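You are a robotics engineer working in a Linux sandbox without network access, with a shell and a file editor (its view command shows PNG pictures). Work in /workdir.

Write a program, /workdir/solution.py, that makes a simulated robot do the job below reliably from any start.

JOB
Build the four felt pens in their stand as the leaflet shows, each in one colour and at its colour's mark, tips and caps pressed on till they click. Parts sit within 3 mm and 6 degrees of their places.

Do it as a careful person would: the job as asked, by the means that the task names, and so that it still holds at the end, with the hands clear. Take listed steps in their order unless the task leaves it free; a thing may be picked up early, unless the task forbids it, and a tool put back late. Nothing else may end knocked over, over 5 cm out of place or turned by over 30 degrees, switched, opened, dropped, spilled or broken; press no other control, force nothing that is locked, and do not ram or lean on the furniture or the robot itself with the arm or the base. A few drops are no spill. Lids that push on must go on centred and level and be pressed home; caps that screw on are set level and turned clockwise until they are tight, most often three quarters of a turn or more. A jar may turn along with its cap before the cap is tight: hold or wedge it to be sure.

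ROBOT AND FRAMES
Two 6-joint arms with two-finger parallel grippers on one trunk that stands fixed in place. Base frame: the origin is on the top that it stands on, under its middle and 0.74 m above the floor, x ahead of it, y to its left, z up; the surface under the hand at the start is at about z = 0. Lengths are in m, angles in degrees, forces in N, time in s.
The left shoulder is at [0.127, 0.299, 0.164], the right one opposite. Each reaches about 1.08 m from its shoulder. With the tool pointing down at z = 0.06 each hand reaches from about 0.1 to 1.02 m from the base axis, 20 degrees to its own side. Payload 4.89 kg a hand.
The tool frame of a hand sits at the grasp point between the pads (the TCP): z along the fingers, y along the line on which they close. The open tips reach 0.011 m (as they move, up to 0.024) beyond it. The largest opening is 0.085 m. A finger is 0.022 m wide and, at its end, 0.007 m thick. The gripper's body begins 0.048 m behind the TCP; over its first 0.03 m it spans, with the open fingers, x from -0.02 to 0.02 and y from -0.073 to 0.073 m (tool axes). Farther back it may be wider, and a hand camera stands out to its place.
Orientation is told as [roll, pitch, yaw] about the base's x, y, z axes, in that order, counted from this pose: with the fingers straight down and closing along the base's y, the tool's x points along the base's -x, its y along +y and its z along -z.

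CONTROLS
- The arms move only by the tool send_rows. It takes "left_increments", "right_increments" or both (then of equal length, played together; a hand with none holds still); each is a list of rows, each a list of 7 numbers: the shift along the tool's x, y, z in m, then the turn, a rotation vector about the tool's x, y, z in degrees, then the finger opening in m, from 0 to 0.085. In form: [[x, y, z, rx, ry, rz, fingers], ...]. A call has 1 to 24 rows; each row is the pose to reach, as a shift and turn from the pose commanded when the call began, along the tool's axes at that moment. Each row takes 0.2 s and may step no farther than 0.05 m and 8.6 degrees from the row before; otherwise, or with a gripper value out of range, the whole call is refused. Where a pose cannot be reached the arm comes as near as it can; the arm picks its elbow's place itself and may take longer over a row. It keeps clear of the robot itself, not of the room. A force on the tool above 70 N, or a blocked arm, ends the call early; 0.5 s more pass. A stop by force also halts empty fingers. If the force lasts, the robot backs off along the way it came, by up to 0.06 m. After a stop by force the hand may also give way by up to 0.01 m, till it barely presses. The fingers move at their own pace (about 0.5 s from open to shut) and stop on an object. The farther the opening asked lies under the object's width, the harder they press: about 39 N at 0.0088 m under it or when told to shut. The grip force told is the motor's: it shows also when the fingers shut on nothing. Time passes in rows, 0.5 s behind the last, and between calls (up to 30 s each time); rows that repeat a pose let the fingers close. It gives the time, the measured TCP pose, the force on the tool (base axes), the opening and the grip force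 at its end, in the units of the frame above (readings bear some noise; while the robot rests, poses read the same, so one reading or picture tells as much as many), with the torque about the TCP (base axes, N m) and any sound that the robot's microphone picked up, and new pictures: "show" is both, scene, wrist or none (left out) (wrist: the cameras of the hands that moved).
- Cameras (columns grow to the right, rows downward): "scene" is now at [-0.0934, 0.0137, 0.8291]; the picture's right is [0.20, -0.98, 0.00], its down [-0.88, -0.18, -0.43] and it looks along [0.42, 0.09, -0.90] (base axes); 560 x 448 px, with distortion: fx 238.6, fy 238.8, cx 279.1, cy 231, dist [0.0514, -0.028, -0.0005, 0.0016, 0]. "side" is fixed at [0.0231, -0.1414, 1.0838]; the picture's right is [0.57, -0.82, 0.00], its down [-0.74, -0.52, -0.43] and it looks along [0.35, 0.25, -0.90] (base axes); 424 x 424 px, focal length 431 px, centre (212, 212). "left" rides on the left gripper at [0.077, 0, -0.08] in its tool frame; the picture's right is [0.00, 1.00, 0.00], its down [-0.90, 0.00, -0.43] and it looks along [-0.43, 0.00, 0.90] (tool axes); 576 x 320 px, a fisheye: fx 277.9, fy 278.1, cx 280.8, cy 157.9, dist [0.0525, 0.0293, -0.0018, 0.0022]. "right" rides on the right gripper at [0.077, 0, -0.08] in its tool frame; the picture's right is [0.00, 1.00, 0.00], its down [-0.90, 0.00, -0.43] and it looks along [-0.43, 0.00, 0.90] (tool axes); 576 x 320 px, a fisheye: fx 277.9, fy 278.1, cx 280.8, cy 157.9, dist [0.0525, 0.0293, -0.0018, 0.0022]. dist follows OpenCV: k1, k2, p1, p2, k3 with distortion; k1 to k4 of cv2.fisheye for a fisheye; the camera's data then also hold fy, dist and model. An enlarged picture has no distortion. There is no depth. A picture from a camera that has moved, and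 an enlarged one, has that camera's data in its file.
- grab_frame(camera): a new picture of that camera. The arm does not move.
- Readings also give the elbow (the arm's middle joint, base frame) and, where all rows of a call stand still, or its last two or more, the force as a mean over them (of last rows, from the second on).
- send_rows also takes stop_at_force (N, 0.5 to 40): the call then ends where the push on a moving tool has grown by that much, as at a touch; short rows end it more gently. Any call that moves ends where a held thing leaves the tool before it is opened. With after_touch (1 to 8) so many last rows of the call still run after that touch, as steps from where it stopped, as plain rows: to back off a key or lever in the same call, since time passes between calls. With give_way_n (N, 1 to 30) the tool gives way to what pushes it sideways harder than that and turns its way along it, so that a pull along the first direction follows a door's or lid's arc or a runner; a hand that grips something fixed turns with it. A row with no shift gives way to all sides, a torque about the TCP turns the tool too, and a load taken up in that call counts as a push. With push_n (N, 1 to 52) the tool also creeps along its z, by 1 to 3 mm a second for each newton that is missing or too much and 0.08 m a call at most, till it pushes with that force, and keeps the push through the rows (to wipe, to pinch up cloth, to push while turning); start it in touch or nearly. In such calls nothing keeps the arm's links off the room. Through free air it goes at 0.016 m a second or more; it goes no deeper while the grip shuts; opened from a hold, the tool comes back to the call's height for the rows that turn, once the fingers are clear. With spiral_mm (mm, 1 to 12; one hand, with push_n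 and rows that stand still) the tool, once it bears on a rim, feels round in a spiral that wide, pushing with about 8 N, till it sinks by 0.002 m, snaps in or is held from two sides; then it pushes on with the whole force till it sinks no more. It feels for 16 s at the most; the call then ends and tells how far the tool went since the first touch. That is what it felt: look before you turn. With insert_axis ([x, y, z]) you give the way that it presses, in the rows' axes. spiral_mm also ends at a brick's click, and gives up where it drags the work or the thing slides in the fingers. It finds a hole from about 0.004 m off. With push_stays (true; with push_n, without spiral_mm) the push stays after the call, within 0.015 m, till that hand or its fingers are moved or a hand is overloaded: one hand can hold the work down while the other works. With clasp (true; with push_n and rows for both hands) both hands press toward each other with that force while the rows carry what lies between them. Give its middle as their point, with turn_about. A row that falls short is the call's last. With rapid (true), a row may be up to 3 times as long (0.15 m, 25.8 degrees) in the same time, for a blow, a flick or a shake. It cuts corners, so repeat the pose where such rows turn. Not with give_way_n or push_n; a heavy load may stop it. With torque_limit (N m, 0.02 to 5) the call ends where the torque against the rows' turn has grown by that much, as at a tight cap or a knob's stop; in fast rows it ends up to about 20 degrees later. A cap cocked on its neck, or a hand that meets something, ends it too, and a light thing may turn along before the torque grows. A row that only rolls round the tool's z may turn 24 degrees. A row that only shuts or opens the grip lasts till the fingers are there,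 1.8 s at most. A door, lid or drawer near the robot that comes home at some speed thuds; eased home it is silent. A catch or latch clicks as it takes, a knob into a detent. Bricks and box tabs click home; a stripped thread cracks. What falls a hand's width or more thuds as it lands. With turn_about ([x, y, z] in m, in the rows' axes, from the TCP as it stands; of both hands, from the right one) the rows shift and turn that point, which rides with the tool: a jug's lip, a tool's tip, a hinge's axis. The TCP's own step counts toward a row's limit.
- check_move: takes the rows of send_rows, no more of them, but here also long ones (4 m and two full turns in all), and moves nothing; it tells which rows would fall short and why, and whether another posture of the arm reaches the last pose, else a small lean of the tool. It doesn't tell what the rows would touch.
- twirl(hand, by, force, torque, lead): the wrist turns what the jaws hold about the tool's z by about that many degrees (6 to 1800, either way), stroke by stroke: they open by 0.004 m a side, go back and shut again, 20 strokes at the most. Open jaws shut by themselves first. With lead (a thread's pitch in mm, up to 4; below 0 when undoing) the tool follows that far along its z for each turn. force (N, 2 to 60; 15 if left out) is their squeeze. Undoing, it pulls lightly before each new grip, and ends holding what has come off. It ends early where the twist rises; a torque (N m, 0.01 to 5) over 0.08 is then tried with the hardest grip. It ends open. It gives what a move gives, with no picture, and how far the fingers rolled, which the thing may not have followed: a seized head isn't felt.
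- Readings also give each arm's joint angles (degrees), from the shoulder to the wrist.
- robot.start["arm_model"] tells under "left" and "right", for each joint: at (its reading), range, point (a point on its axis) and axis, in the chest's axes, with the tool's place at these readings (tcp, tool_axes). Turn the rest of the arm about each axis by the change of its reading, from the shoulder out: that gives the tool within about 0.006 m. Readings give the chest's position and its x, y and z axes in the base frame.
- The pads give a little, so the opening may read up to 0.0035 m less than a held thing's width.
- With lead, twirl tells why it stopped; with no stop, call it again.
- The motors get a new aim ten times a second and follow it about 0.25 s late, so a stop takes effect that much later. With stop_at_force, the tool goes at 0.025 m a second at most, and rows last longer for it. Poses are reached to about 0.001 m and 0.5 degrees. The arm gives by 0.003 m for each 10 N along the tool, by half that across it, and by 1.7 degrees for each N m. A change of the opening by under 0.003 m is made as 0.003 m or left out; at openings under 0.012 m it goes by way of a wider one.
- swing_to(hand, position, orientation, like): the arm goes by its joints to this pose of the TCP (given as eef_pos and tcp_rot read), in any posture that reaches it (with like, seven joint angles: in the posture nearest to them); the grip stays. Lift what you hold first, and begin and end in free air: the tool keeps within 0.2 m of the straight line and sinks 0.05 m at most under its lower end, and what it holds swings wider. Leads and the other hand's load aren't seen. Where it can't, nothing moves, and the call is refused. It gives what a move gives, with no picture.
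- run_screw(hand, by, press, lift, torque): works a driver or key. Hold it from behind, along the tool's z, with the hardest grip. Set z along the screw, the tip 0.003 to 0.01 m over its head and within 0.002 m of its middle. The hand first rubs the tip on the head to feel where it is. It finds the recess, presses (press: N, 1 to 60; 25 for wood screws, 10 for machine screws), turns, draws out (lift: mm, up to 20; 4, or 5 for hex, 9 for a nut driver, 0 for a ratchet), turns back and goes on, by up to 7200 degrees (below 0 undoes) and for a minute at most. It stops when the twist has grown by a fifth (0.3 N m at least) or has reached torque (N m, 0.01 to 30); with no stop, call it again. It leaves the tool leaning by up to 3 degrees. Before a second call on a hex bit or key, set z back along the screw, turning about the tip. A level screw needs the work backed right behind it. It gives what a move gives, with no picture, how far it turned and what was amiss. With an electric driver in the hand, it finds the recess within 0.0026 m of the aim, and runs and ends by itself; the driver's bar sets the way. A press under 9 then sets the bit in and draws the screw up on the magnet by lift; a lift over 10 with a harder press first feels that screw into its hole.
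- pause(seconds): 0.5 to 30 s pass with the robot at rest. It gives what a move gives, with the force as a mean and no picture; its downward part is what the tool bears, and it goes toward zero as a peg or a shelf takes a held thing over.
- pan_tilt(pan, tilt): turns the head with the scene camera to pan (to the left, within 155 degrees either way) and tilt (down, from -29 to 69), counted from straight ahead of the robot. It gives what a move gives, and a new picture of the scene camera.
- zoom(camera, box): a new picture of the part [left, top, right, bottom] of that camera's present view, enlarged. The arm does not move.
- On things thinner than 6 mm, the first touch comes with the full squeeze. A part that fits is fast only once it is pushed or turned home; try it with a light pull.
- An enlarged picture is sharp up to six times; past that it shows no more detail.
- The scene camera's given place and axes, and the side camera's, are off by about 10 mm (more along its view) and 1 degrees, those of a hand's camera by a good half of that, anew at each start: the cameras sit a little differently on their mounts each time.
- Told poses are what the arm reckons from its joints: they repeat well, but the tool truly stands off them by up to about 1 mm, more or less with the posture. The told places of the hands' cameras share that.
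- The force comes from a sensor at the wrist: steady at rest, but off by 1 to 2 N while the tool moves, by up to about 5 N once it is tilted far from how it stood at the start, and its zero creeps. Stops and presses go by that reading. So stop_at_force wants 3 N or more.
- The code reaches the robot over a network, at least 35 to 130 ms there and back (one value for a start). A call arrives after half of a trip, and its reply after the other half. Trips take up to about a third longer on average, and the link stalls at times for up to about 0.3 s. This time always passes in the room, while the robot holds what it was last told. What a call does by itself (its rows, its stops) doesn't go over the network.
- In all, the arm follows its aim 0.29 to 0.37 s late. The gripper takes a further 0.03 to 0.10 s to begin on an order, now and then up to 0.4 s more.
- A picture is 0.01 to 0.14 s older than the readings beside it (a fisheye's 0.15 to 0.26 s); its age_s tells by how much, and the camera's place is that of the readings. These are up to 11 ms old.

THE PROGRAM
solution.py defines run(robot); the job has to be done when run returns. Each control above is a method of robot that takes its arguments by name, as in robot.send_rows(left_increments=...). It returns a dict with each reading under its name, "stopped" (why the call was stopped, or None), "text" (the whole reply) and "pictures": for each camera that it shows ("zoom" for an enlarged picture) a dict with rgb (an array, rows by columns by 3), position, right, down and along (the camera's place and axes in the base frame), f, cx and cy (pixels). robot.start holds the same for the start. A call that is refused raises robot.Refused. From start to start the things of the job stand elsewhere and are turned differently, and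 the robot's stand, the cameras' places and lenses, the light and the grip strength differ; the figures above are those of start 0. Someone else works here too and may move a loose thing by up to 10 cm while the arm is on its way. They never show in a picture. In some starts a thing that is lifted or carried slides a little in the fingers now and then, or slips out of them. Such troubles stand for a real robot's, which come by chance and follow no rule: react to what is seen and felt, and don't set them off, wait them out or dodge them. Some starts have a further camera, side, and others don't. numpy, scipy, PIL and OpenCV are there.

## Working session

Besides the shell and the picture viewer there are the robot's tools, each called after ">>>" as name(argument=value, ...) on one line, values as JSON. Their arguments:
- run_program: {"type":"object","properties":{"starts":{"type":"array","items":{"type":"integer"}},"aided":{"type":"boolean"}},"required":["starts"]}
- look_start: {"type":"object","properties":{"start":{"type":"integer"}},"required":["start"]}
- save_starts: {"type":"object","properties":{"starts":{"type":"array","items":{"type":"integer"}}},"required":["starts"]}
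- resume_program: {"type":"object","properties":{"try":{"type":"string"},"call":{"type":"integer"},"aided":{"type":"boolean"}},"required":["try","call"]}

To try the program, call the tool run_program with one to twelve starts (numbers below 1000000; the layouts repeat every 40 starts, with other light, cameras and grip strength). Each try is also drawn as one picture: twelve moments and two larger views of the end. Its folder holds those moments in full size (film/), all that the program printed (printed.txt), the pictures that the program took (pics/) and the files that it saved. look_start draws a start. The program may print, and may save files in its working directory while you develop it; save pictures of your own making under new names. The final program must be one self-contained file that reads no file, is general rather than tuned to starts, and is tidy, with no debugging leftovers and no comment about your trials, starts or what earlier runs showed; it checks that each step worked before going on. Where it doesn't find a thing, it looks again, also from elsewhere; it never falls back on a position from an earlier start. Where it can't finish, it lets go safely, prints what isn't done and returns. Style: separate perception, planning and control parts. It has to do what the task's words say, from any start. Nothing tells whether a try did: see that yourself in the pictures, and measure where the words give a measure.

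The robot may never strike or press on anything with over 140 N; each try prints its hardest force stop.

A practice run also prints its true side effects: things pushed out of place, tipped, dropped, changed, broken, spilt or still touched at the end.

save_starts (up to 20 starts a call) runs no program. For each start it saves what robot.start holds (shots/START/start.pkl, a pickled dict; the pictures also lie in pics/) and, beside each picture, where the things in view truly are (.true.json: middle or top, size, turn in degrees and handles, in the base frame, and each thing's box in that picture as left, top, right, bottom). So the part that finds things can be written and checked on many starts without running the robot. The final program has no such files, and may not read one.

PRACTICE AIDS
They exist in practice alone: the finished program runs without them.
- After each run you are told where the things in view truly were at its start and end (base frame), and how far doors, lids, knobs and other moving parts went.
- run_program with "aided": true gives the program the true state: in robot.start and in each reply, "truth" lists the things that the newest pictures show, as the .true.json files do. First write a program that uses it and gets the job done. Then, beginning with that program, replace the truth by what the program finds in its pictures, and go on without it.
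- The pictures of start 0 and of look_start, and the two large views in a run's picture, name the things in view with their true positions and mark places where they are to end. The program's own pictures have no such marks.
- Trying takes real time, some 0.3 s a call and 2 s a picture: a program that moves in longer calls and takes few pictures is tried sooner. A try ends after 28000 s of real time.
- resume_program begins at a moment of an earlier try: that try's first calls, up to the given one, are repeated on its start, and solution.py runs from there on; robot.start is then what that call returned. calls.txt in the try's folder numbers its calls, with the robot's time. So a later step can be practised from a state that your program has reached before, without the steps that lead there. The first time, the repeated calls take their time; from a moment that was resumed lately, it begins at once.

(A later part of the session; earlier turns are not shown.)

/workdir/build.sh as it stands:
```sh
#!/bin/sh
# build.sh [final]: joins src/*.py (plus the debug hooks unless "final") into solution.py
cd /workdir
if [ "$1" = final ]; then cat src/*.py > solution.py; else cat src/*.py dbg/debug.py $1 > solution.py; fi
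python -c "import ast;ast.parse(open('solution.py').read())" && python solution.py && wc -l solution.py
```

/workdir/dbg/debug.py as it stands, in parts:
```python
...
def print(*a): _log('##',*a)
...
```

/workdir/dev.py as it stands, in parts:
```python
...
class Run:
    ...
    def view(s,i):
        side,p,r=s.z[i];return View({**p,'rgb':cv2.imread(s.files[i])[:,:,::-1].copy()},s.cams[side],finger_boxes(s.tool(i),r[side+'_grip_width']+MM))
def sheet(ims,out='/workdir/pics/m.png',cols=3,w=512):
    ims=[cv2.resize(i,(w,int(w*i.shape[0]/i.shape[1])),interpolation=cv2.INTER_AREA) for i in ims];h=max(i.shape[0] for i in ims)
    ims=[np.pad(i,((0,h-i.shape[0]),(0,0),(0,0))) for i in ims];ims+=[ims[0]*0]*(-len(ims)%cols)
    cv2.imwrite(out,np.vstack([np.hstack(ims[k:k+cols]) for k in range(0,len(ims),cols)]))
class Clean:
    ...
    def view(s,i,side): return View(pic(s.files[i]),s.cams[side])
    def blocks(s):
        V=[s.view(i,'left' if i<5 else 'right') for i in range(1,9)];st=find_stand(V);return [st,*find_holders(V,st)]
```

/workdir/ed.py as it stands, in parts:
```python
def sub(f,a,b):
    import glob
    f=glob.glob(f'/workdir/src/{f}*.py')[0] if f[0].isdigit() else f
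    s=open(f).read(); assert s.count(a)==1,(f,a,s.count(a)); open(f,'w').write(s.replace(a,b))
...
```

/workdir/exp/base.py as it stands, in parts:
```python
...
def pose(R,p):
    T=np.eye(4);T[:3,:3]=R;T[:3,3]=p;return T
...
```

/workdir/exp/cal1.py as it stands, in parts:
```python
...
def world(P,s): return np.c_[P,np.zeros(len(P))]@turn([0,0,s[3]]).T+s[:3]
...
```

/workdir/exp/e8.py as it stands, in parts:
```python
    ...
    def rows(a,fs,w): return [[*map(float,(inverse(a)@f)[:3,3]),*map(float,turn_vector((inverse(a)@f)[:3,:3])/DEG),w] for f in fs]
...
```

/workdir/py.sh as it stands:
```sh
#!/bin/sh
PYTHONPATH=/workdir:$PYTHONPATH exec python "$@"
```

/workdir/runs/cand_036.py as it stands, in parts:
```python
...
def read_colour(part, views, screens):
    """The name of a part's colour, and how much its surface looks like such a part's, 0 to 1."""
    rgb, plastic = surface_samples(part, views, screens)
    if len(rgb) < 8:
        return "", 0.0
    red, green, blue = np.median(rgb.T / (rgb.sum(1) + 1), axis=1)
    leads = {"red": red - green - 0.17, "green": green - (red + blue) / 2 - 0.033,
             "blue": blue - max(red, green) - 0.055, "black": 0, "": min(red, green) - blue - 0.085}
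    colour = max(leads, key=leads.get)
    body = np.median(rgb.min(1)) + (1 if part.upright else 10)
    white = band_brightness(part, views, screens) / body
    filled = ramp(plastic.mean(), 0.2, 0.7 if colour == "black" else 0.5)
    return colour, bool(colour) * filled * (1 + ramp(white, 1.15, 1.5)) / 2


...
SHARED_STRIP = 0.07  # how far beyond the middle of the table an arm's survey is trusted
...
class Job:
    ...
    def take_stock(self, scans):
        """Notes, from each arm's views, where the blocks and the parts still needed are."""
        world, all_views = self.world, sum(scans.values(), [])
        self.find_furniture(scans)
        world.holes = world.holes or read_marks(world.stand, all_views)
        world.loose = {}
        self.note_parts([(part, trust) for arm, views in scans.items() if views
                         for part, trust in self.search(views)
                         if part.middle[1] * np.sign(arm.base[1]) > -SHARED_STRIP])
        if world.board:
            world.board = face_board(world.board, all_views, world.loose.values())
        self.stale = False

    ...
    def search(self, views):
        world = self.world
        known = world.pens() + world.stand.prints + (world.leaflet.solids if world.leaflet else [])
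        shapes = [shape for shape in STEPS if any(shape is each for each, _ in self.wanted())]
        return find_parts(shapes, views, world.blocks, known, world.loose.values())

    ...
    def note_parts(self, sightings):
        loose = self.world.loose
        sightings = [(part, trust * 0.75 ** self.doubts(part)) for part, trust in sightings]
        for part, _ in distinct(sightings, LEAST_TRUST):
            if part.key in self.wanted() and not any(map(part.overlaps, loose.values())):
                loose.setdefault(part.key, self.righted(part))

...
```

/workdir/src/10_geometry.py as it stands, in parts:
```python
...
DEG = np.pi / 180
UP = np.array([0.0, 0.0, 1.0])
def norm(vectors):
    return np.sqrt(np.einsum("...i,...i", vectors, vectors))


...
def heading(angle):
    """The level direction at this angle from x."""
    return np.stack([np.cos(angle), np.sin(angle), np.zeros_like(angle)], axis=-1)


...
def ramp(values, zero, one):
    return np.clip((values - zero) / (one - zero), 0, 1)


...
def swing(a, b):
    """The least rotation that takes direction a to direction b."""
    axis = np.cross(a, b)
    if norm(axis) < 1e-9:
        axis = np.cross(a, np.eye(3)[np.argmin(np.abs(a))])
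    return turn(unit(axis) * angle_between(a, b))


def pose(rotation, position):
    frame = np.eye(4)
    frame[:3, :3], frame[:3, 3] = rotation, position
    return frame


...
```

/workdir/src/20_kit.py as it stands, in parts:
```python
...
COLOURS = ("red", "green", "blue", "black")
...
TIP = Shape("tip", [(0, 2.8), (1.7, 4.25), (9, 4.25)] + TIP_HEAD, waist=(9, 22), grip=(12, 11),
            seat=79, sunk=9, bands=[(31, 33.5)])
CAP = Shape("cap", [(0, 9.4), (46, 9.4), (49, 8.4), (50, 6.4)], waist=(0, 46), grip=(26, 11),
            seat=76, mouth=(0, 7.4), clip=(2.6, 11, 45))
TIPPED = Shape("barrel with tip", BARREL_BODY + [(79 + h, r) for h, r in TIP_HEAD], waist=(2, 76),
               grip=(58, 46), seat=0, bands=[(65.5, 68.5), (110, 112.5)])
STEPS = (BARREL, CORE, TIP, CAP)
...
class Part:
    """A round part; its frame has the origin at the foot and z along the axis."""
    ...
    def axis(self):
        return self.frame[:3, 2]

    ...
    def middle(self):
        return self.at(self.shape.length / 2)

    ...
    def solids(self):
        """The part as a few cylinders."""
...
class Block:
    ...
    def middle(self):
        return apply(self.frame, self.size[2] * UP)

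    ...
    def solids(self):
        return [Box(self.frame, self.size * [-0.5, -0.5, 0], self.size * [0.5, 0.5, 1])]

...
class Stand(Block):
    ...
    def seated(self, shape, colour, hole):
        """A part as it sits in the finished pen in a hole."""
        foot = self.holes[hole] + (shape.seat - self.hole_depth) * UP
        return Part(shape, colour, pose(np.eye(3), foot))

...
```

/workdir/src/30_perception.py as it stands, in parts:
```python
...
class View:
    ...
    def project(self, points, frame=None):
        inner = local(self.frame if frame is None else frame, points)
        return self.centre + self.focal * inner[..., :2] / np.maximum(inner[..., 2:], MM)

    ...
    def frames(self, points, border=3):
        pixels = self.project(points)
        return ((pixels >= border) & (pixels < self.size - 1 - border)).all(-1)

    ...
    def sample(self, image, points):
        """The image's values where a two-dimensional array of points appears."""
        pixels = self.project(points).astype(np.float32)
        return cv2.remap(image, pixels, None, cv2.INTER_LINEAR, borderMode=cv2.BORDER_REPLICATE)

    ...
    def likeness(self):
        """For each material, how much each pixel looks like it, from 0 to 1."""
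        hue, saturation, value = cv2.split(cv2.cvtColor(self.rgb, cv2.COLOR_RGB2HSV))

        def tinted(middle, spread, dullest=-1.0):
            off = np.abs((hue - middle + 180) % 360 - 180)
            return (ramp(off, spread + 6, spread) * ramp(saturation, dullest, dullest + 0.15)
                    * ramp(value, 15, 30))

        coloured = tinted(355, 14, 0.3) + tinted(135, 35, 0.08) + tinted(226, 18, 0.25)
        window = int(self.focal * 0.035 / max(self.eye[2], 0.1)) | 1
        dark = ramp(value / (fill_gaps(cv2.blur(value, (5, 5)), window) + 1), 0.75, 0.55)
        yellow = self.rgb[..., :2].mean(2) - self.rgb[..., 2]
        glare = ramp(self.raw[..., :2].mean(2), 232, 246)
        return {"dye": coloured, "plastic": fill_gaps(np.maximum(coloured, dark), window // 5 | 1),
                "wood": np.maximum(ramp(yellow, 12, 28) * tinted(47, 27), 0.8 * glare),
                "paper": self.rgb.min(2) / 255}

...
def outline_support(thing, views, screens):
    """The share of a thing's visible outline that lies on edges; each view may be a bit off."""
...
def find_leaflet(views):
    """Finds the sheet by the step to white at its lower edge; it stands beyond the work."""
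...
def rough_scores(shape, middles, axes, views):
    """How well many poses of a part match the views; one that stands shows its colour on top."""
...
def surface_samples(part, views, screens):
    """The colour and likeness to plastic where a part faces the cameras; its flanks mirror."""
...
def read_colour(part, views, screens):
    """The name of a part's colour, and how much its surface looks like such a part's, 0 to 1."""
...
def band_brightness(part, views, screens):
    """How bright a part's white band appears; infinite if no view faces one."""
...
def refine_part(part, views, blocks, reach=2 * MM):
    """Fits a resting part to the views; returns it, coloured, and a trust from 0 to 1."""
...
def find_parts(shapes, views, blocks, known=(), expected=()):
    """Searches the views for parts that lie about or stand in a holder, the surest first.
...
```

View /workdir/pics/m.png

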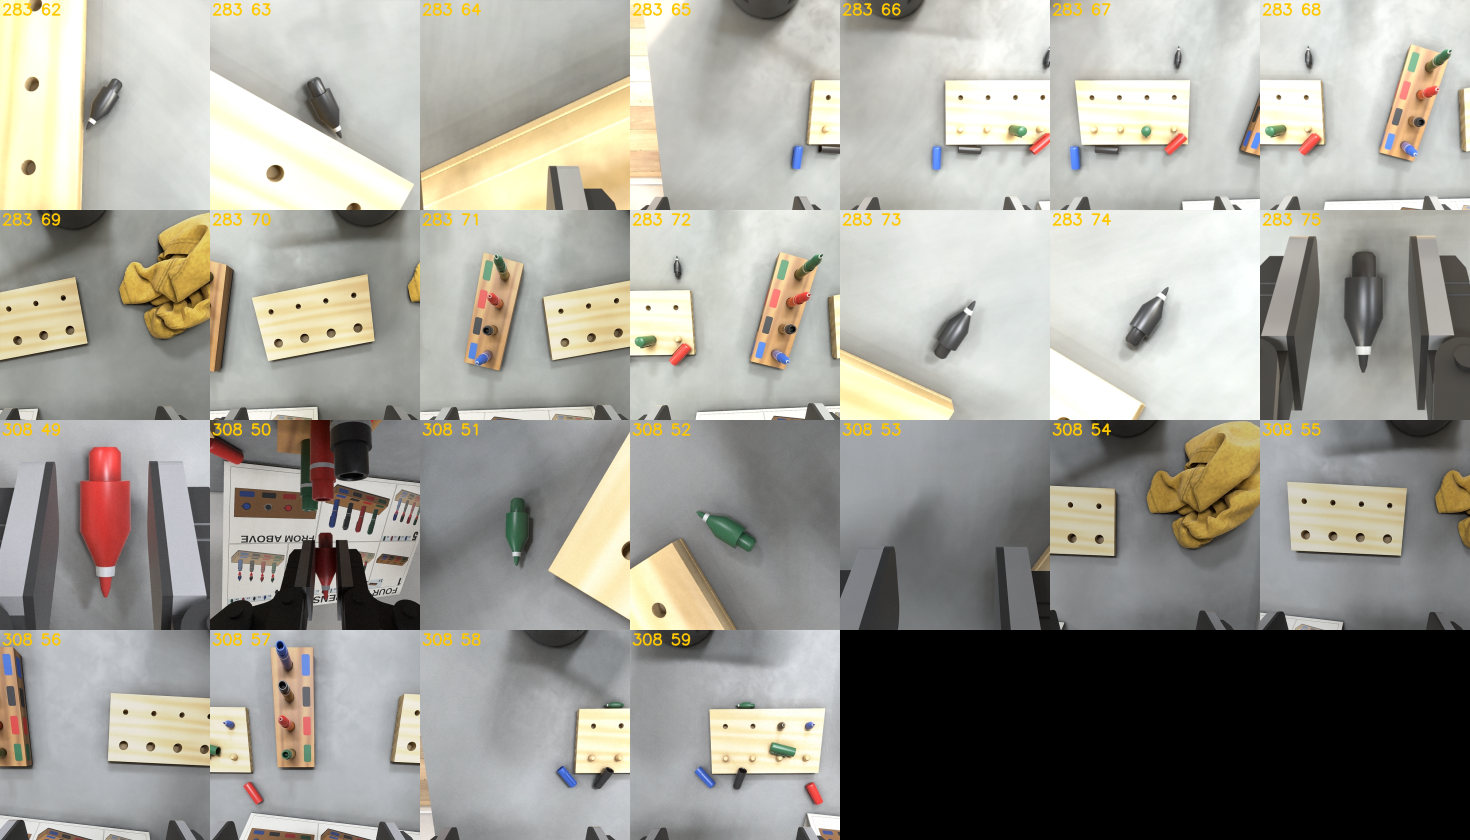

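View /workdir/pics/n.png

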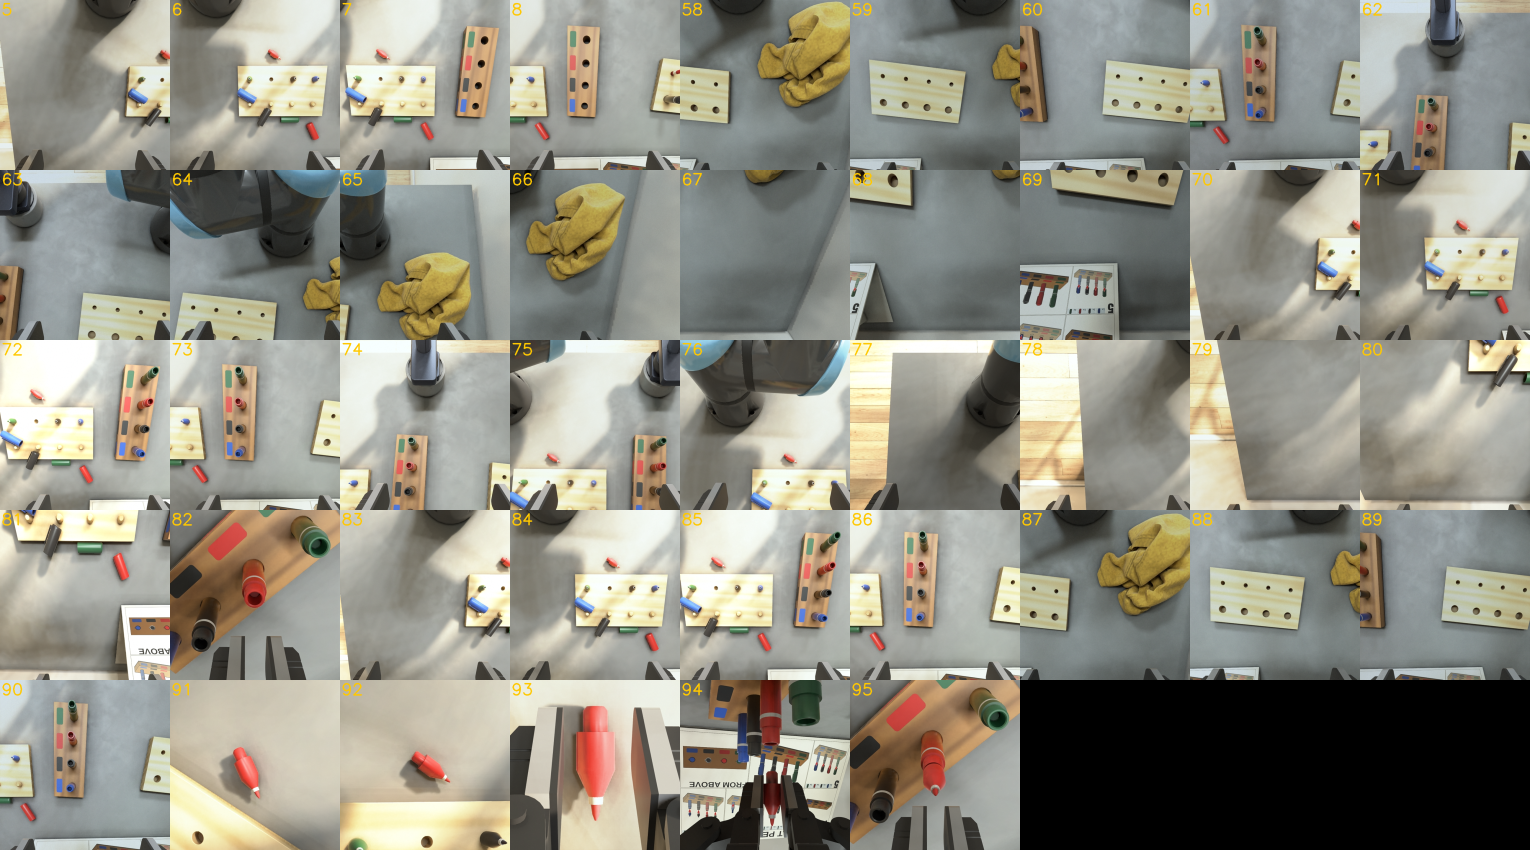

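```bash
cd /workdir && cat > exp/k2.py <<'E'
from dev import *
R=Clean('036_start298');B=R.blocks()
print([(type(b).__name__,b.middle*1e3) for b in B], {k:c.balance.tolist() for k,c in R.cams.items()})
for ks in (range(5,9),range(70,82),range(83,87)):
    V=[R.view(k,'right') for k in ks]
    t=time.time();F=find_parts([TIP,CAP],V,B)
    print(ks,round(time.time()-t,1))
    for p,tr in F: print('  ',p,p.middle*1e3,round(tr,2))
    for yaw in (56,236):
        ax=heading(np.array(yaw*DEG));g=Part(TIP,'',pose(swing(UP,ax),np.array([.222,-.274,.0067])-ax*TIP.length/2))
        p,tr=refine_part(g,V,B)
        scr=[b.solids[0] for b in B]
        rgb,pl=surface_samples(p,V,scr)
        print('  true',yaw,p,p.middle*1e3,round(tr,2),'rough',rough_scores(TIP,g.middle[None],g.axis[None],V).tolist(),'rgb',np.median(rgb,0),'plastic',pl.mean().round(2),'band',band_brightness(p,V,scr),'supp',round(outline_support(p,V,scr),2),read_colour(p,V,scr))
E
./py.sh exp/k2.py; sed -n 1,200p src/20_kit.py
```

```text
[('Stand', array([273.3, -37.7,  29.6])), ('Rack', array([311.2, 271.2,  21.7])), ('Board', array([ 315.2, -254.7,   15.3]))] {'left': [1.040816307067871, 0.9802550673484802, 0.9810875058174133], 'right': [0.9835681915283203, 0.9814815521240234, 1.0359281301498413]}
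range(5, 9) 6.4
   red cap [ 424.4 -159.7    8.8] 0.92
   black cap [ 380.9 -299.8   24. ] 0.89
   blue cap [ 324.8 -346.5   25.1] 0.89
   red tip [ 222.6 -274.     6.1] 0.87
   blue tip [ 283.3 -170.8   26. ] 0.75
   black tip [ 283.4 -226.7   26.1] 0.74
   green tip [ 283.5 -339.    25.5] 0.72
   green cap [ 390.5 -227.3    9. ] 0.7
   black cap [541.  100.5   9.3] 0.55
   black cap [332.6 184.6  47. ] 0.49
  true 56 red tip [ 222.7 -274.1    6.3] 0.87 rough [0.5112655259979135] rgb [219.7 104.4  97.9] plastic 0.7 band 231.94646 supp 0.87 ('red', np.float64(1.0))
  true 236 red tip [ 221.8 -274.9    6.1] 0.17 rough [0.18071197598416985] rgb [224.1 127.7 121.3] plastic 0.65 band 117.576 supp 0.33 ('red', np.float64(0.5))
range(70, 82) 14.2
   green tip [ 283.4 -339.    25.3] 0.8
   blue cap [ 324.7 -346.6   25.5] 0.78
   red cap [ 425.2 -160.5    7.7] 0.77
   black tip [ 283.2 -226.9   25.3] 0.76
   blue tip [ 283.3 -170.7   26. ] 0.76
   green cap [ 390.2 -227.6    9.3] 0.75
   black cap [ 381.1 -300.3   25.6] 0.72
   black tip [648.6  -7.7   6. ] 0.68
   blue cap [350.4 -33.   55.4] 0.59
   red cap [247.2 -27.6  55.3] 0.59
   black cap [299.  -30.2  55.1] 0.55
   green cap [194.8 -25.4  55.3] 0.54
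   black tip [652.5 -57.2   6.4] 0.52
  true 56 red tip [ 222.6 -274.1    6.1] 0.87 rough [0.3964247637714616] rgb [226.  122.7 114.7] plastic 0.66 band 232.03146 supp 0.87 ('red', np.float64(1.0))
  true 236 black tip [ 222.1 -274.3    7.1] 0.12 rough [0.19495981407421473] rgb [227.4 154.3 150.6] plastic 0.47 band 155.26807 supp 0.45 ('black', np.float64(0.26982838506867335))
range(83, 87) 5.3
   red cap [ 424.4 -160.     8.9] 0.93
   blue cap [ 324.8 -346.7   25.6] 0.86
   black cap [ 380.8 -299.9   24.7] 0.86
   blue tip [ 283.4 -171.    26.1] 0.76
   black tip [ 283.3 -226.9   25.5] 0.75
   green tip [ 283.6 -339.1   25.7] 0.73
   green cap [ 390.4 -228.    10.3] 0.67
   black cap [299.3 -30.4  55.3] 0.58
   blue cap [350.7 -33.1  55.8] 0.58
   red cap [247.3 -28.3  55.5] 0.58
   black tip [523.5 224.    6.5] 0.54
   green cap [195.3 -25.5  55.6] 0.5
  true 56 red tip [ 222.8 -274.2    6.5] 0.88 rough [0.49166108015344057] rgb [232.  111.2 104.2] plastic 0.68 band 242.2077 supp 0.88 ('red', np.float64(1.0))
  true 236 black tip [ 222.3 -274.4    7.3] 0.13 rough [0.17883935950397623] rgb [238.5 157.  150.6] plastic 0.51 band 163.65836 supp 0.43 ('black', np.float64(0.3094469989173986))
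# ======================================================================================
# Model of the kit
# ======================================================================================

COLOURS = ("red", "green", "blue", "black")
OUTLINE_STEP = 1.2 * MM


class Shape:
    """A round part, measured in mm from its foot, the end that points down in the pen.

    profile: (height, radius) of its corners; waist: the stretch that fingers can hold;
    grip: where the pads should begin, and may begin at the lowest, when it is fitted;
    seat: its foot's height in the pen; sunk: how deep it stands in its holder; bands: white
    stretches; mouth: (height, radius) of its bore; clip: how far its clip stands out, and
    between which heights.
    """

    def __init__(self, name, profile, waist, grip, seat, sunk=0, bands=(), mouth=(0, 0),
                 clip=(0, 0, 0)):
        self.name = name
        self.heights, self.radii = np.array([(0, 0), *profile, (profile[-1][0], 0)]).T * MM
        self.length, self.radius = self.heights[-1], self.radii.max()
        self.waist, self.grip = np.array(waist) * MM, np.array(grip) * MM
        self.seat, self.sunk = seat * MM, sunk * MM
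        self.clip, *self.clip_span = np.array(clip) * MM
        self.bands = np.reshape(bands, (-1, 2)) * MM
        self.mouth = np.array(mouth) * MM

    def radius_at(self, heights):
        return np.interp(heights, self.heights[1:-1], self.radii[1:-1], left=0, right=0)

    def is_white(self, height):
        return any(low - MM < height < high + MM for low, high in self.bands)

    @cached_property
    def surface(self):
        """Points and normals spread over the coloured surface."""
        around = heading(np.linspace(0, 2 * np.pi, 16, endpoint=False))
        points, normals = [], []
        for k, (rise, swell) in enumerate(zip(np.diff(self.heights), np.diff(self.radii))):
            count = int(np.hypot(rise, swell) / (2.5 * MM)) + 1
            for share in (np.arange(count) + 0.5) / count:
                height, radius = self.heights[k] + share * rise, self.radii[k] + share * swell
                bore = height == self.mouth[0] and radius < 1.05 * self.mouth[1]
                if not (bore or self.is_white(height)):
                    points.append(radius * around + height * UP)
                    normals.append(unit(rise * around - swell * UP))
        return np.vstack(points), np.vstack(normals)

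    def outline(self, eye):
        """Points and tangents of the edges seen from an eye, all in the part's own frame.

        The flanks along a clip are left out, as it may stand out on either side.
        """
        far, toward = np.hypot(eye[0], eye[1]) + 1e-9, bearing(eye)
        rises, swells = np.diff(self.heights), np.diff(self.radii)
        points, tangents = [], []

        def faces(k, angles):
            return (rises[k] * (far * np.cos(angles) - self.radii[k])
                    > swells[k] * (eye[2] - self.heights[k]))

        def add_ring(height, radius, seen):
            angles = np.linspace(-np.pi, np.pi, int(6.3 * radius / OUTLINE_STEP) + 6, False)
            angles = angles[seen(angles)] + toward
            points.append(radius * heading(angles) + height * UP)
            tangents.append(heading(angles + np.pi / 2))

        for k, (rise, swell) in enumerate(zip(rises, swells)):
            height, radius = self.heights[k], self.radii[k]
            if k > 0:
                add_ring(height, radius, lambda a: faces(k - 1, a) != faces(k, a))
            cosine = (radius + swell * (eye[2] - height) / max(rise, 1e-9)) / far
            if abs(cosine) < 1:
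                count = int(np.hypot(rise, swell) / OUTLINE_STEP) + 1
                shares = (np.arange(count) + 0.5) / count
                shares = shares[np.searchsorted(self.clip_span, height + shares * rise) != 1]
                for out in heading(toward + np.arccos(cosine) * np.array([-1, 1])):
                    flank = swell * out + rise * UP
                    points.append(radius * out + height * UP + shares[:, None] * flank)
                    tangents.append(np.tile(unit(flank), (len(shares), 1)))
        for height in self.bands.ravel():
            radius = self.radius_at(height)
            add_ring(height, radius, lambda a: far * np.cos(a) - radius > 0.2 * norm(eye))
        if self.mouth[1] and (eye[2] > self.mouth[0]) == (self.mouth[0] > 0):
            if abs(eye[2] - self.mouth[0]) > 0.25 * far:
                add_ring(*self.mouth, np.isfinite)
        points, tangents = np.vstack(points), np.vstack(tangents)
        probes = points + np.geomspace(0.5, 80, 14)[:, None, None] * MM * unit(eye - points)
        covered = (norm(probes[..., :2]) < self.radius_at(probes[..., 2]) - 0.05 * MM).any(0)
        return points[~covered], tangents[~covered]


BARREL_BODY = [(0, 6.7), (2, 8.5), (76, 8.5), (76, 7), (87, 7), (88, 6.2)]
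TIP_HEAD = [(9, 6.7), (22, 6.7), (31, 2.6), (33.5, 2.4), (33.5, 1.6), (36, 1.5), (39, 0.5)]

BARREL = Shape("barrel", BARREL_BODY, waist=(2, 76), grip=(58, 46), seat=0, sunk=18,
               bands=[(65.5, 68.5)], mouth=(88, 5))
CORE = Shape("ink core", [(0, 3.1), (2, 4.4), (67, 4.4), (69, 3.1)], waist=(2, 67), grip=(56, 50),
             seat=8.5, sunk=18, bands=[(28, 41)])
TIP = Shape("tip", [(0, 2.8), (1.7, 4.25), (9, 4.25)] + TIP_HEAD, waist=(9, 22), grip=(12, 11),
            seat=79, sunk=9, bands=[(31, 33.5)])
CAP = Shape("cap", [(0, 9.4), (46, 9.4), (49, 8.4), (50, 6.4)], waist=(0, 46), grip=(26, 11),
            seat=76, mouth=(0, 7.4), clip=(2.6, 11, 45))
TIPPED = Shape("barrel with tip", BARREL_BODY + [(79 + h, r) for h, r in TIP_HEAD], waist=(2, 76),
               grip=(58, 46), seat=0, bands=[(65.5, 68.5), (110, 112.5)])
STEPS = (BARREL, CORE, TIP, CAP)


@dataclass(frozen=True, eq=False)
class Part:
    """A round part; its frame has the origin at the foot and z along the axis."""

    shape: Shape
    colour: str
    frame: np.ndarray

    def __str__(self):
        return f"{self.colour} {self.shape.name}"

    @property
    def key(self):
        return self.shape, self.colour

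    @property
    def axis(self):
        return self.frame[:3, 2]

    @property
    def middle(self):
        return self.at(self.shape.length / 2)

    @property
    def top(self):
        return self.at(self.shape.length)

    @property
    def upright(self):
        return abs(self.axis[2]) > 0.95

    @property
    def reverse(self):
        """The part end for end in the same place."""
        return replace(self, frame=pose(self.frame[:3, :3] * [1, -1, -1], self.top))

    @property
    def alike(self):
        """The ways round in which it can be taken; both ends of an ink core are the same."""
        return [self, self.reverse] if self.shape is CORE else [self]

    def overlaps(self, other):
        spine = np.array([self.at(share * self.shape.length) for share in (0.15, 0.4, 0.6, 0.8)])
        return any(solid.distance(spine).min() < 0 for solid in other.solids)

    def is_under(self, point):
        return norm((point - self.middle)[:2]) < 0.01

    def at(self, height):
        return self.frame[:3, 3] + height * self.axis

    def outline(self, eye):
        return self.shape.outline(eye)

    @cached_property
    def solids(self):
        """The part as a few cylinders."""
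        shape = self.shape
        cuts = [0, shape.length]
        if shape is TIP:
            cuts = [0, *shape.waist, shape.waist[1] + 5 * MM, shape.bands[0, 0], shape.length]
        return [Rod(self.at(a), self.at(b), shape.radius_at(a + 0.2 * (b - a)) + shape.clip / 2)
                for a, b in zip(cuts, cuts[1:])]


@dataclass(frozen=True, eq=False)
class Block:
    """A wooden block; its frame has the origin under its middle and x along its length."""

    frame: np.ndarray
    size = np.zeros(3)
    holds = ()

    @property
    def middle(self):
        return apply(self.frame, self.size[2] * UP)

    @cached_property
    def solids(self):
        return [Box(self.frame, self.size * [-0.5, -0.5, 0], self.size * [0.5, 0.5, 1])]

    @property
    def rim(self):
        return apply(self.frame, self.outline(UP)[0])

    @property
    def slots(self):
        """Each kind of part that it holds, standing in each of its places."""
        spots = apply(self.frame, np.vstack([self.row(56 * MM, y * MM) for y in (-32, 32)]))
        return [Part(shape, "", pose(np.eye(3), spot - shape.sunk * UP))
```

```bash
cd /workdir && for d in runs/0*_start*; do n=$(ls $d/pics 2>/dev/null | grep -c zoom.png); [ "$n" -gt 20 ] && echo -n "$(basename $d):$n "; done; echo; ls exp | tr '\n' ' '; cat ed.py; df -h /workdir | tail -1
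```

```text
036_start283:110 036_start288:97 036_start293:104 036_start298:137 036_start302:96 036_start303:112 036_start308:108 036_start309:103 
base.py bench.py blocks.py bore.py cal cal0.json cal1.py chk.py crop.py e1.py e2.py e3.py e4.py e5.py e6.py e7.py e8.py e9.py edit1.py edit10.py edit11.py edit2.py edit3.py edit4.py edit5.py edit6.py edit7.py edit8.py edit9.py ends.py h10.py h11.py h12.py h13.py h14.py h15.py h16.py h17.py h18.py h19.py h2.py h20.py h21.py h22.py h23.py h24.py h25.py h26.py h3.py h4.py h5.py h6.py h7.py h8.py h9.py hard.py held.py ins.py k1.py k2.py mini.py mock.py mockcal.py mockdrop.py mocknear.py plan.py prof.py rec.py st.py t1.py t10.py t11.py t12.py t13.py t14.py t15.py t16.py t17.py t18.py t19.py t2.py t20.py t21.py t22.py t23.py t24.py t25.py t26.py t27.py t28.py t29.py t3.py t3.sh t30.py t31.py t32.py t33.py t34.py t35.py t36.py t37.py t38.py t39.py t4.py t40.py t41.py t42.py t43.py t44.py t45.py t46.py t47.py t48.py t49.py t5.py t50.py t51.py t52.py t53.py t6.py t7.py t8.py t9.py tips.py w.py z.py def sub(f,a,b):
    import glob
    f=glob.glob(f'/workdir/src/{f}*.py')[0] if f[0].isdigit() else f
    s=open(f).read(); assert s.count(a)==1,(f,a,s.count(a)); open(f,'w').write(s.replace(a,b))
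def block(f,start,end,new):
    "replaces from the text `start` up to (not including) the text `end`"
    import glob
    f=glob.glob(f'/workdir/src/{f}*.py')[0] if f[0].isdigit() else f
    s=open(f).read(); assert s.count(start)==1,(f,start,s.count(start)); i=s.index(start); j=s.index(end,i+1) if end else len(s)
    open(f,'w').write(s[:i]+new+s[j:])
/dev/vda        252G  2.6G   79G   4% /
```

```bash
cd /workdir && cat > exp/k3.py <<'E'
from dev import *
R=Clean('036_start298');B=R.blocks()
ax=heading(np.array(56*DEG));g=Part(TIP,'',pose(swing(UP,ax),np.array([.2226,-.274,.0063])-ax*TIP.length/2))
ims=[]
for k in list(range(5,9))+list(range(45,53))+list(range(70,82)):
    v=R.view(k,'right')
    if v.frames(g.middle[None],10)[0]:
        u=v.project(g.middle);c=lambda im:cv2.resize(cv2.getRectSubPix(im.astype(np.float32),(80,80),tuple(map(float,u))),(200,200),interpolation=cv2.INTER_NEAREST)
        a=c(v.raw[...,::-1]);b=np.dstack([c(v.likeness['plastic'])*255]*3)
        print(k,rough_scores(TIP,g.middle[None],g.axis[None],[v]).tolist(),v.sample(v.rgb,g.middle[None,None])[0,0],v.sample(v.raw,g.middle[None,None])[0,0])
        ims.append(np.vstack([a,b]).clip(0,255).astype(np.uint8))
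sheet(ims,cols=7,w=200)
E
./py.sh exp/k3.py
```

```text
5 [0.0] [205.9  60.9  48.7] [208.7  60.5  45.2]
6 [0.5693304370520179] [228.5  94.4  86.2] [232.4  94.9  81.8]
7 [0.5446961713089689] [238.3 136.8 134.5] [241.1 137.3 127.9]
50 [0.5431570929695868] [244.3 103.1  95.3] [248.5 104.   90.8]
51 [0.5086212533349656] [248.  150.9 149.1] [251.8 151.8 141.7]
71 [0.5571747425538619] [219.3  97.5  91.7] [222.2  97.8  87.3]
72 [0.0] [248.3 178.9 179.3] [252.  181.6 172.8]
75 [0.5600193475154911] [240.8 150.3 150. ] [244.3 153.2 145.6]
76 [0.5300053826977671] [239.1 107.5 102. ] [243.5 109.3  98.4]
```

View /workdir/pics/m.png

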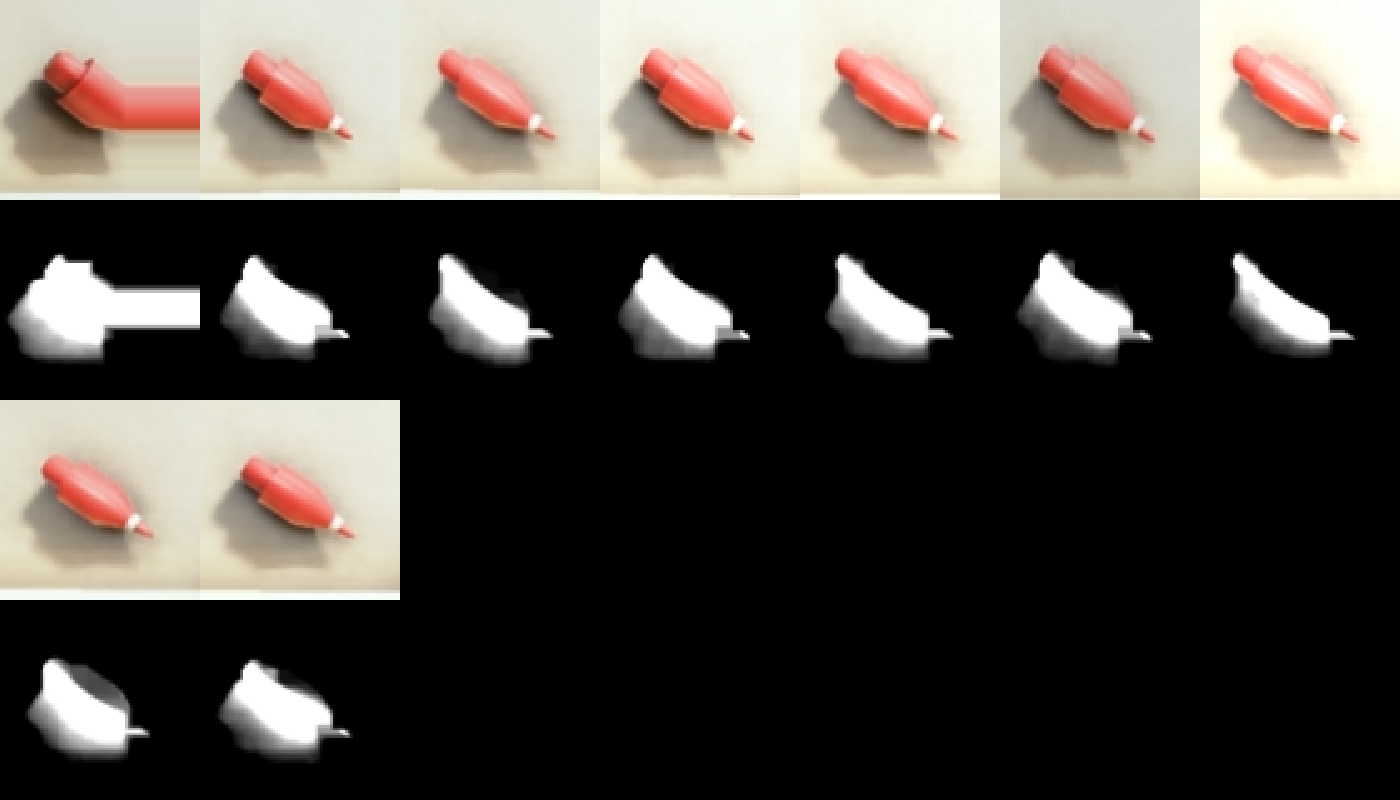

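```bash
cd /workdir && cat > exp/k4.py <<'E'
"all surveys of clean runs: k4.py OUT RUN... -> pickle of detections"
from dev import *
out={}
for run in sys.argv[2:]:
    R=Clean(run);B=R.blocks();Z=R.files
    J=[json.load(open(f.replace('.png','.json'))) for f in Z]
    calls=[l for l in open(f'runs/{run}/calls.txt') if 'zoom' in l]
    hi=[j['position'][2]>.36 for j in J]
    groups=[(range(1,5),'left'),(range(5,9),'right')]
    z=24
    while z<len(Z)-3:
        if all(hi[z:z+4]):
            side='left' if J[z]['position'][1]>0 else 'right'
            n=12 if all(hi[z:z+12]) and len(hi[z:z+12])==12 and np.sign(J[z+6]['position'][1])==np.sign(J[z]['position'][1]) and abs(J[z+4]['position'][1])<.1 else 4
            groups.append((range(z,z+n),side));z+=n
        else: z+=1
    for ks,side in groups:
        V=[R.view(k,side) for k in ks];lf=find_leaflet([R.view(i,'left' if i<5 else 'right') for i in range(1,9)])
        known=B[0].prints+(lf.solids if lf else [])
        if ks[0]>20: known+=[s for h in range(4) for s in B[0].seated(TIPPED,'red',h).solids]
        F=find_parts(list(STEPS) if ks[0]<20 else [TIP,CAP],V,B,known)
        scr=[b.solids[0] for b in B if b];rows=[]
        for p,tr in F:
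            if p.middle[1]*(1 if side=='left' else -1)>-.07:
                rgb,_=surface_samples(p,V,scr);rows.append((str(p),p.middle*1e3,tr,np.median(rgb.T/(rgb.sum(1)+1),axis=1)))
        out[run,ks[0],len(ks),side]=rows
pickle.dump(out,open(sys.argv[1],'wb'))
E
cat > exp/k5.py <<'E'
"compare two k4 results"
from dev import *
def load(p):
    d={}
    for f in glob.glob(p+'*'): d.update(pickle.load(open(f,'rb')))
    return d
A,B=load(sys.argv[1]),load(sys.argv[2]);same=0
for k in sorted(A):
    a,b=A[k],list(B[k])
    for n,m,t,_ in a:
        j=[i for i,x in enumerate(b) if x[0]==n and norm(x[1]-m)<4]
        if not j: print(k,'only old',n,m,round(t,2))
        else:
            x=b.pop(j[0]);same+=1
            if abs(x[2]-t)>.08: print(k,'trust',n,m,round(t,2),round(x[2],2))
    for n,m,t,_ in b: print(k,'only new',n,m,round(t,2))
print(same,'same')
for c in COLOURS:
    C=np.array([x[3] for r in B.values() for x in r if x[0].startswith(c) and x[2]>.62]);r,g,b=C.T
    f=lambda v:np.percentile(v,[0,5,50,95,100]).round(3).tolist()
    print(c,len(C),'r-g',f(r-g),'r-g-(g-b)+',f(r-g-np.maximum(g-b,0)))
E
time (./py.sh exp/k4.py /tmp/old_a 036_start{283,288,293,298} & ./py.sh exp/k4.py /tmp/old_b 036_start{302,303,308,309}; wait)
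cat > /tmp/e.py <<'E'
from ed import *
sub('30','''        coloured = tinted(355, 14, 0.3) + tinted(135, 35, 0.08) + tinted(226, 18, 0.25)
''','''        bleached = 1 - 0.55 * ramp(value, 180, 230)  # sunlit plastic comes out pale
        coloured = (tinted(355, 14, 0.3 * bleached) + tinted(135, 35, 0.08)
                    + tinted(226, 18, 0.25 * bleached))
''')
E
grep -n "def ramp" -A4 src/10_geometry.py; PYTHONPATH=. python /tmp/e.py
```

```text
50:def ramp(values, zero, one):
51-    return np.clip((values - zero) / (one - zero), 0, 1)
52-
53-
54-def turn(rotation_vector):
real	3m10.772s
user	5m42.537s
sys	0m2.337s
```

```bash
cd /workdir && diff -r src keep/src_036; ls -la /tmp/old_*; time (./py.sh exp/k4.py /tmp/new_a 036_start{283,288,293,298} & ./py.sh exp/k4.py /tmp/new_b 036_start{302,303,308,309}; wait); ./py.sh exp/k5.py /tmp/old_ /tmp/new_
```

```text
diff -r src/30_perception.py keep/src_036/30_perception.py
103,105c103
<         bleached = 1 - 0.55 * ramp(value, 180, 230)  # sunlit plastic comes out pale
<         coloured = (tinted(355, 14, 0.3 * bleached) + tinted(135, 35, 0.08)
<                     + tinted(226, 18, 0.25 * bleached))
---
>         coloured = tinted(355, 14, 0.3) + tinted(135, 35, 0.08) + tinted(226, 18, 0.25)
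-rw-r--r-- 1 agent agent 13457 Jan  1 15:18 /tmp/old_a
-rw-r--r-- 1 agent agent 10454 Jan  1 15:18 /tmp/old_b
('036_start298', 49, 4, 'right') only new red tip [ 222.6 -274.1    6.3] 0.89
('036_start298', 70, 12, 'right') only new red tip [ 222.6 -274.1    6.1] 0.87
174 same
red 42 r-g [0.201, 0.24, 0.353, 0.43, 0.441] r-g-(g-b)+ [0.188, 0.226, 0.33, 0.412, 0.419]
green 41 r-g [-0.179, -0.168, -0.135, -0.044, -0.026] r-g-(g-b)+ [-0.292, -0.283, -0.237, -0.127, -0.086]
blue 41 r-g [-0.098, -0.093, -0.076, -0.024, -0.024] r-g-(g-b)+ [-0.098, -0.093, -0.076, -0.024, -0.024]
black 39 r-g [0.001, 0.002, 0.018, 0.035, 0.042] r-g-(g-b)+ [-0.012, -0.008, 0.006, 0.022, 0.024]
real	3m4.337s
user	5m20.603s
sys	0m2.520s
```

```bash
cd /workdir && cat > /tmp/e.py <<'E'
from ed import *
sub('30','''    leads = {"red": red - green - 0.17, "green": green - (red + blue) / 2 - 0.033,
''','''    brown = np.clip(green - blue, 0, 0.045)
    leads = {"red": red - green - brown - 0.125, "green": green - (red + blue) / 2 - 0.033,
''')
sub('60','''        world.loose = {}
        self.note_parts([(part, trust) for arm, views in scans.items() if views
                         for part, trust in self.search(views)
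                         if part.middle[1] * np.sign(arm.base[1]) > -SHARED_STRIP])
''','''        sightings = [(part, trust) for arm, views in scans.items() if views
                     for part, trust in self.search(views)
                     if part.middle[1] * np.sign(arm.base[1]) > -SHARED_STRIP]
        world.loose = {}
        self.note_parts(sightings)
''')
E
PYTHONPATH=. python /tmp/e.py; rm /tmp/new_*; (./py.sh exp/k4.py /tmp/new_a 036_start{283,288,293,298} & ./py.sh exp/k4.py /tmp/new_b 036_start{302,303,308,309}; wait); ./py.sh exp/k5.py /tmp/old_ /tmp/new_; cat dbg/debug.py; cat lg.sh
```

```text
('036_start298', 49, 4, 'right') only new red tip [ 222.6 -274.1    6.3] 0.89
('036_start298', 70, 12, 'right') only new red tip [ 222.6 -274.1    6.1] 0.87
174 same
red 42 r-g [0.201, 0.24, 0.353, 0.43, 0.441] r-g-(g-b)+ [0.188, 0.226, 0.33, 0.412, 0.419]
green 41 r-g [-0.179, -0.168, -0.135, -0.044, -0.026] r-g-(g-b)+ [-0.292, -0.283, -0.237, -0.127, -0.086]
blue 41 r-g [-0.098, -0.093, -0.076, -0.024, -0.024] r-g-(g-b)+ [-0.098, -0.093, -0.076, -0.024, -0.024]
black 39 r-g [0.001, 0.002, 0.018, 0.035, 0.042] r-g-(g-b)+ [-0.012, -0.008, 0.006, 0.022, 0.024]


# ---- DEBUG (not part of the final program)
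import pickle as _pk, traceback as _tb, time as _time, builtins as _bi
_LOG=[];_REC=[];_T=[0.0];_NZ=[0];_JOB=[None]
def _f(v,k=1e3,n=1): return '['+' '.join(f'{x*k:.{n}f}' for x in np.ravel(v))+']'
def _log(*a): _LOG.append(f'{_T[0]:.0f}s c{len(_REC)} z{_NZ[0]-1} '+' '.join(map(str,a)))
def print(*a): _log('##',*a)
def _p(p): return f'{p} {_f(p.middle)} yaw {bearing(p.axis)/DEG:.0f} pitch {np.arcsin(np.clip(p.axis[2],-1,1))/DEG:.1f}'
class _Robot:
    def __init__(s,r): s.r=r;s.start=r.start;s.Refused=r.Refused
    def __getattr__(s,name):
        def f(**kw):
            try: rep=getattr(s.r,name)(**kw)
            except s.Refused as e:
                _REC.append((name,kw,str(e)));_log('REFUSED',name,e);raise
            _REC.append((name,kw,{**rep,'pictures':{k:{a:b for a,b in v.items() if a!='rgb'} for k,v in rep['pictures'].items()}}))
            _T[0]=rep.get('t',_T[0]);_NZ[0]+=name=='zoom'
            if name=='check_move' and 'short' in rep['text']: _log('  check:',rep['text'][:150])
            if rep['stopped']: _log('  stop:',rep['stopped'][:110])
            if 'out of reach' in rep['text']: _log('  OUT OF REACH')
            if 'leant' in rep['text'] or 'struck' in rep['text']: _log('## LEANT',[l for l in rep['text'].split('\n') if 'leant' in l or 'struck' in l])
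            if 'heard' in rep: _log('  heard:',rep['heard'])
            return rep
        return f
def _wrap(owner,name,after=None,before=None):
    get=(lambda n:owner[n]) if isinstance(owner,dict) else (lambda n:getattr(owner,n))
    try: old=get(name)
    except (KeyError,AttributeError): return
    def new(*a,**k):
        if before: before(*a,**k)
        r=old(*a,**k)
        if after: after(r,*a,**k)
        return r
    owner.__setitem__(name,new) if isinstance(owner,dict) else setattr(owner,name,new)
_G=globals();_LAST={}
_wrap(_G,'fit_outline',lambda r,t,*a,**k:_LAST.__setitem__(type(t).__name__,(r[1],r[0].middle-t.middle,r[0])))
_wrap(_G,'refine_part',lambda r,t,v,*a,**k:_LAST.__setitem__('refine',r))
_wrap(_G,'calibrate',lambda r,c,v:_log('calib',len(v),r and _f(r.middle),_f(c.correction[:3,3]),_f(turn_vector(c.correction[:3,:3]),1/DEG,2)))
_wrap(_G,'find_parts',lambda r,*a,**k:_log('  seen',' '.join(f'{p.colour[:3]}-{p.shape.name[:3]}:{t:.2f}' for p,t in r)))
_wrap(_G,'fit_held',lambda r,p,v,t:_log('  held',f'{r[1]:.2f}','foot',_f((r[0].at(0)-p.at(0))@t[:3,:3]),'tilt',_f(np.cross(p.axis,r[0].axis)@t[:3,:3],1/DEG)))
_wrap(_G,'find_clip',lambda r,c,v:_log('  clip',r and round(wrap(r-bearing(_JOB[0].world.stand.frame[:3,0]))/DEG,1),_p(c),f"{_LAST['refine'][1]:.2f}"))
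def _stock(r,j,s):
    w=j.world;_log('stock',*[f'{type(b).__name__} {_f(b.frame[:3,3])} {bearing(b.frame[:3,0])/DEG:.1f}' for b in (*w.blocks,w.leaflet) if b],'missing',[f'{c} {s.name}' for s,c in j.wanted() if (s,c) not in w.loose])
_wrap(Job,'take_stock',_stock)
_wrap(Job,'inspect',lambda r,j,p:_log('inspect',_p(r),'moved',_f(r.middle-p.middle)))
_wrap(Job,'confirm',lambda r,j,a,p:_log('  confirm',a.side,p,_f(r),f"{_LAST['refine'][1]:.2f}",'tilt',round(np.arccos(min(1,-a.aim[2,2]))/DEG),'open',_f(a.opening)))
_wrap(Job,'pick',lambda r,j,a,p,g:_log('pick',r,a.side,p,'w',_f(a.width),a.load and _f(a.load.at(0))+_f(a.load.axis,1,2)))
_wrap(Job,'lay_down',lambda r,j,a:_log('laid',_f(a.aim[:3,3])))
_wrap(Job,'roll',lambda r,j,a,p:_log('roll',r,p))
_wrap(Job,'find_seat',lambda r,j,v,s,c,*a:_log('  seat',_f(r.at(0)),'stand',f"{_LAST['Stand'][0]:.2f}",_f(_LAST['Stand'][1]),*(() if s is BARREL else ('pen',f"{_LAST['Part'][0]:.2f}",_f(_LAST['Part'][1])))))
_wrap(Job,'insert',lambda r,j,a,h,s:_log('insert',r,s,'off',_f((a.frame-h)[:3,3]),'F',_f(a.force,1)))
def _press(r,a,floor,un,*_):
    R=[x[2] for x in _REC[_LAST['n']:] if x[0]=='send_rows']
    _log('  press',a.clicks,f'zero {un:.1f}',' '.join(f"{(x[a.side+'_eef_pos'][2]-floor)*1e3:.1f}/{x[a.side+'_force'][2]:.0f}" for x in R))
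_wrap(Arm,'press',_press,lambda *a:_LAST.__setitem__('n',len(_REC)))
_wrap(Arm,'sound_out',lambda r,a,f,F:_log('  gap',_f(r),'F',_f(a.force,1),'stand',f"{_LAST['Stand'][0]:.2f}",_f(_LAST['Stand'][1])))
_wrap(Job,'secure',lambda r,j,s,c:_log('DONE',c,s.name,sum(a.clicks for a in j.arms)))
_wrap(_G,'find_walls',lambda r,v:_log('walls',_f(r)))
_wrap(Job,'twist',lambda r,j,c,k,a:_log('  twist',r,j.arm.side,round(a/DEG)))
_wrap(Job,'recover',None,lambda j,*a:_log('  last fits',{k:round(v[0],2) for k,v in _LAST.items() if k not in('n','refine')},'refine' in _LAST and _p(_LAST['refine'][0])+f" {_LAST['refine'][1]:.2f}"))
_wrap(Job,'__init__',lambda r,j,rb:_JOB.__setitem__(0,j))
_run=run
def run(robot):
    t0=_time.process_time()
    try: _run(_Robot(robot))
    except Exception: _log('## CRASH',_tb.format_exc()[-700:])
    if type(robot).__name__!='Replay':
        open('log.txt','w').write('\n'.join(_LOG)+'\n');_pk.dump((robot.start,_REC),open('rec.pkl','wb'))
        L=[l.replace('## ','').replace('Looking again, since ','') for l in _LOG if '##' in l]
        _bi.print(L[-1],f'({len(L)-1} setbacks, cpu {_time.process_time()-t0:.0f})')
#!/bin/sh
# lg.sh RUN FROM TO [WIDTH]: log lines between two sim times
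awk -v a=$2 -v b=$3 '{t=$1+0} t>=a && t<=b' /workdir/runs/$1/log.txt | grep -v 'heard: snap' | sed 's/stopped in row \([0-9]*\) (\(.\)[a-z]* hand): the force on the tool changed.*/row \1 \2 touch/; s/ Rack .*missing/ missing/' | cut -c1-${4:-170}
```

```bash
cd /workdir && ./build.sh && rm -rf keep/src_037 && cp -r src keep/src_037
```

```text
2583 solution.py
```

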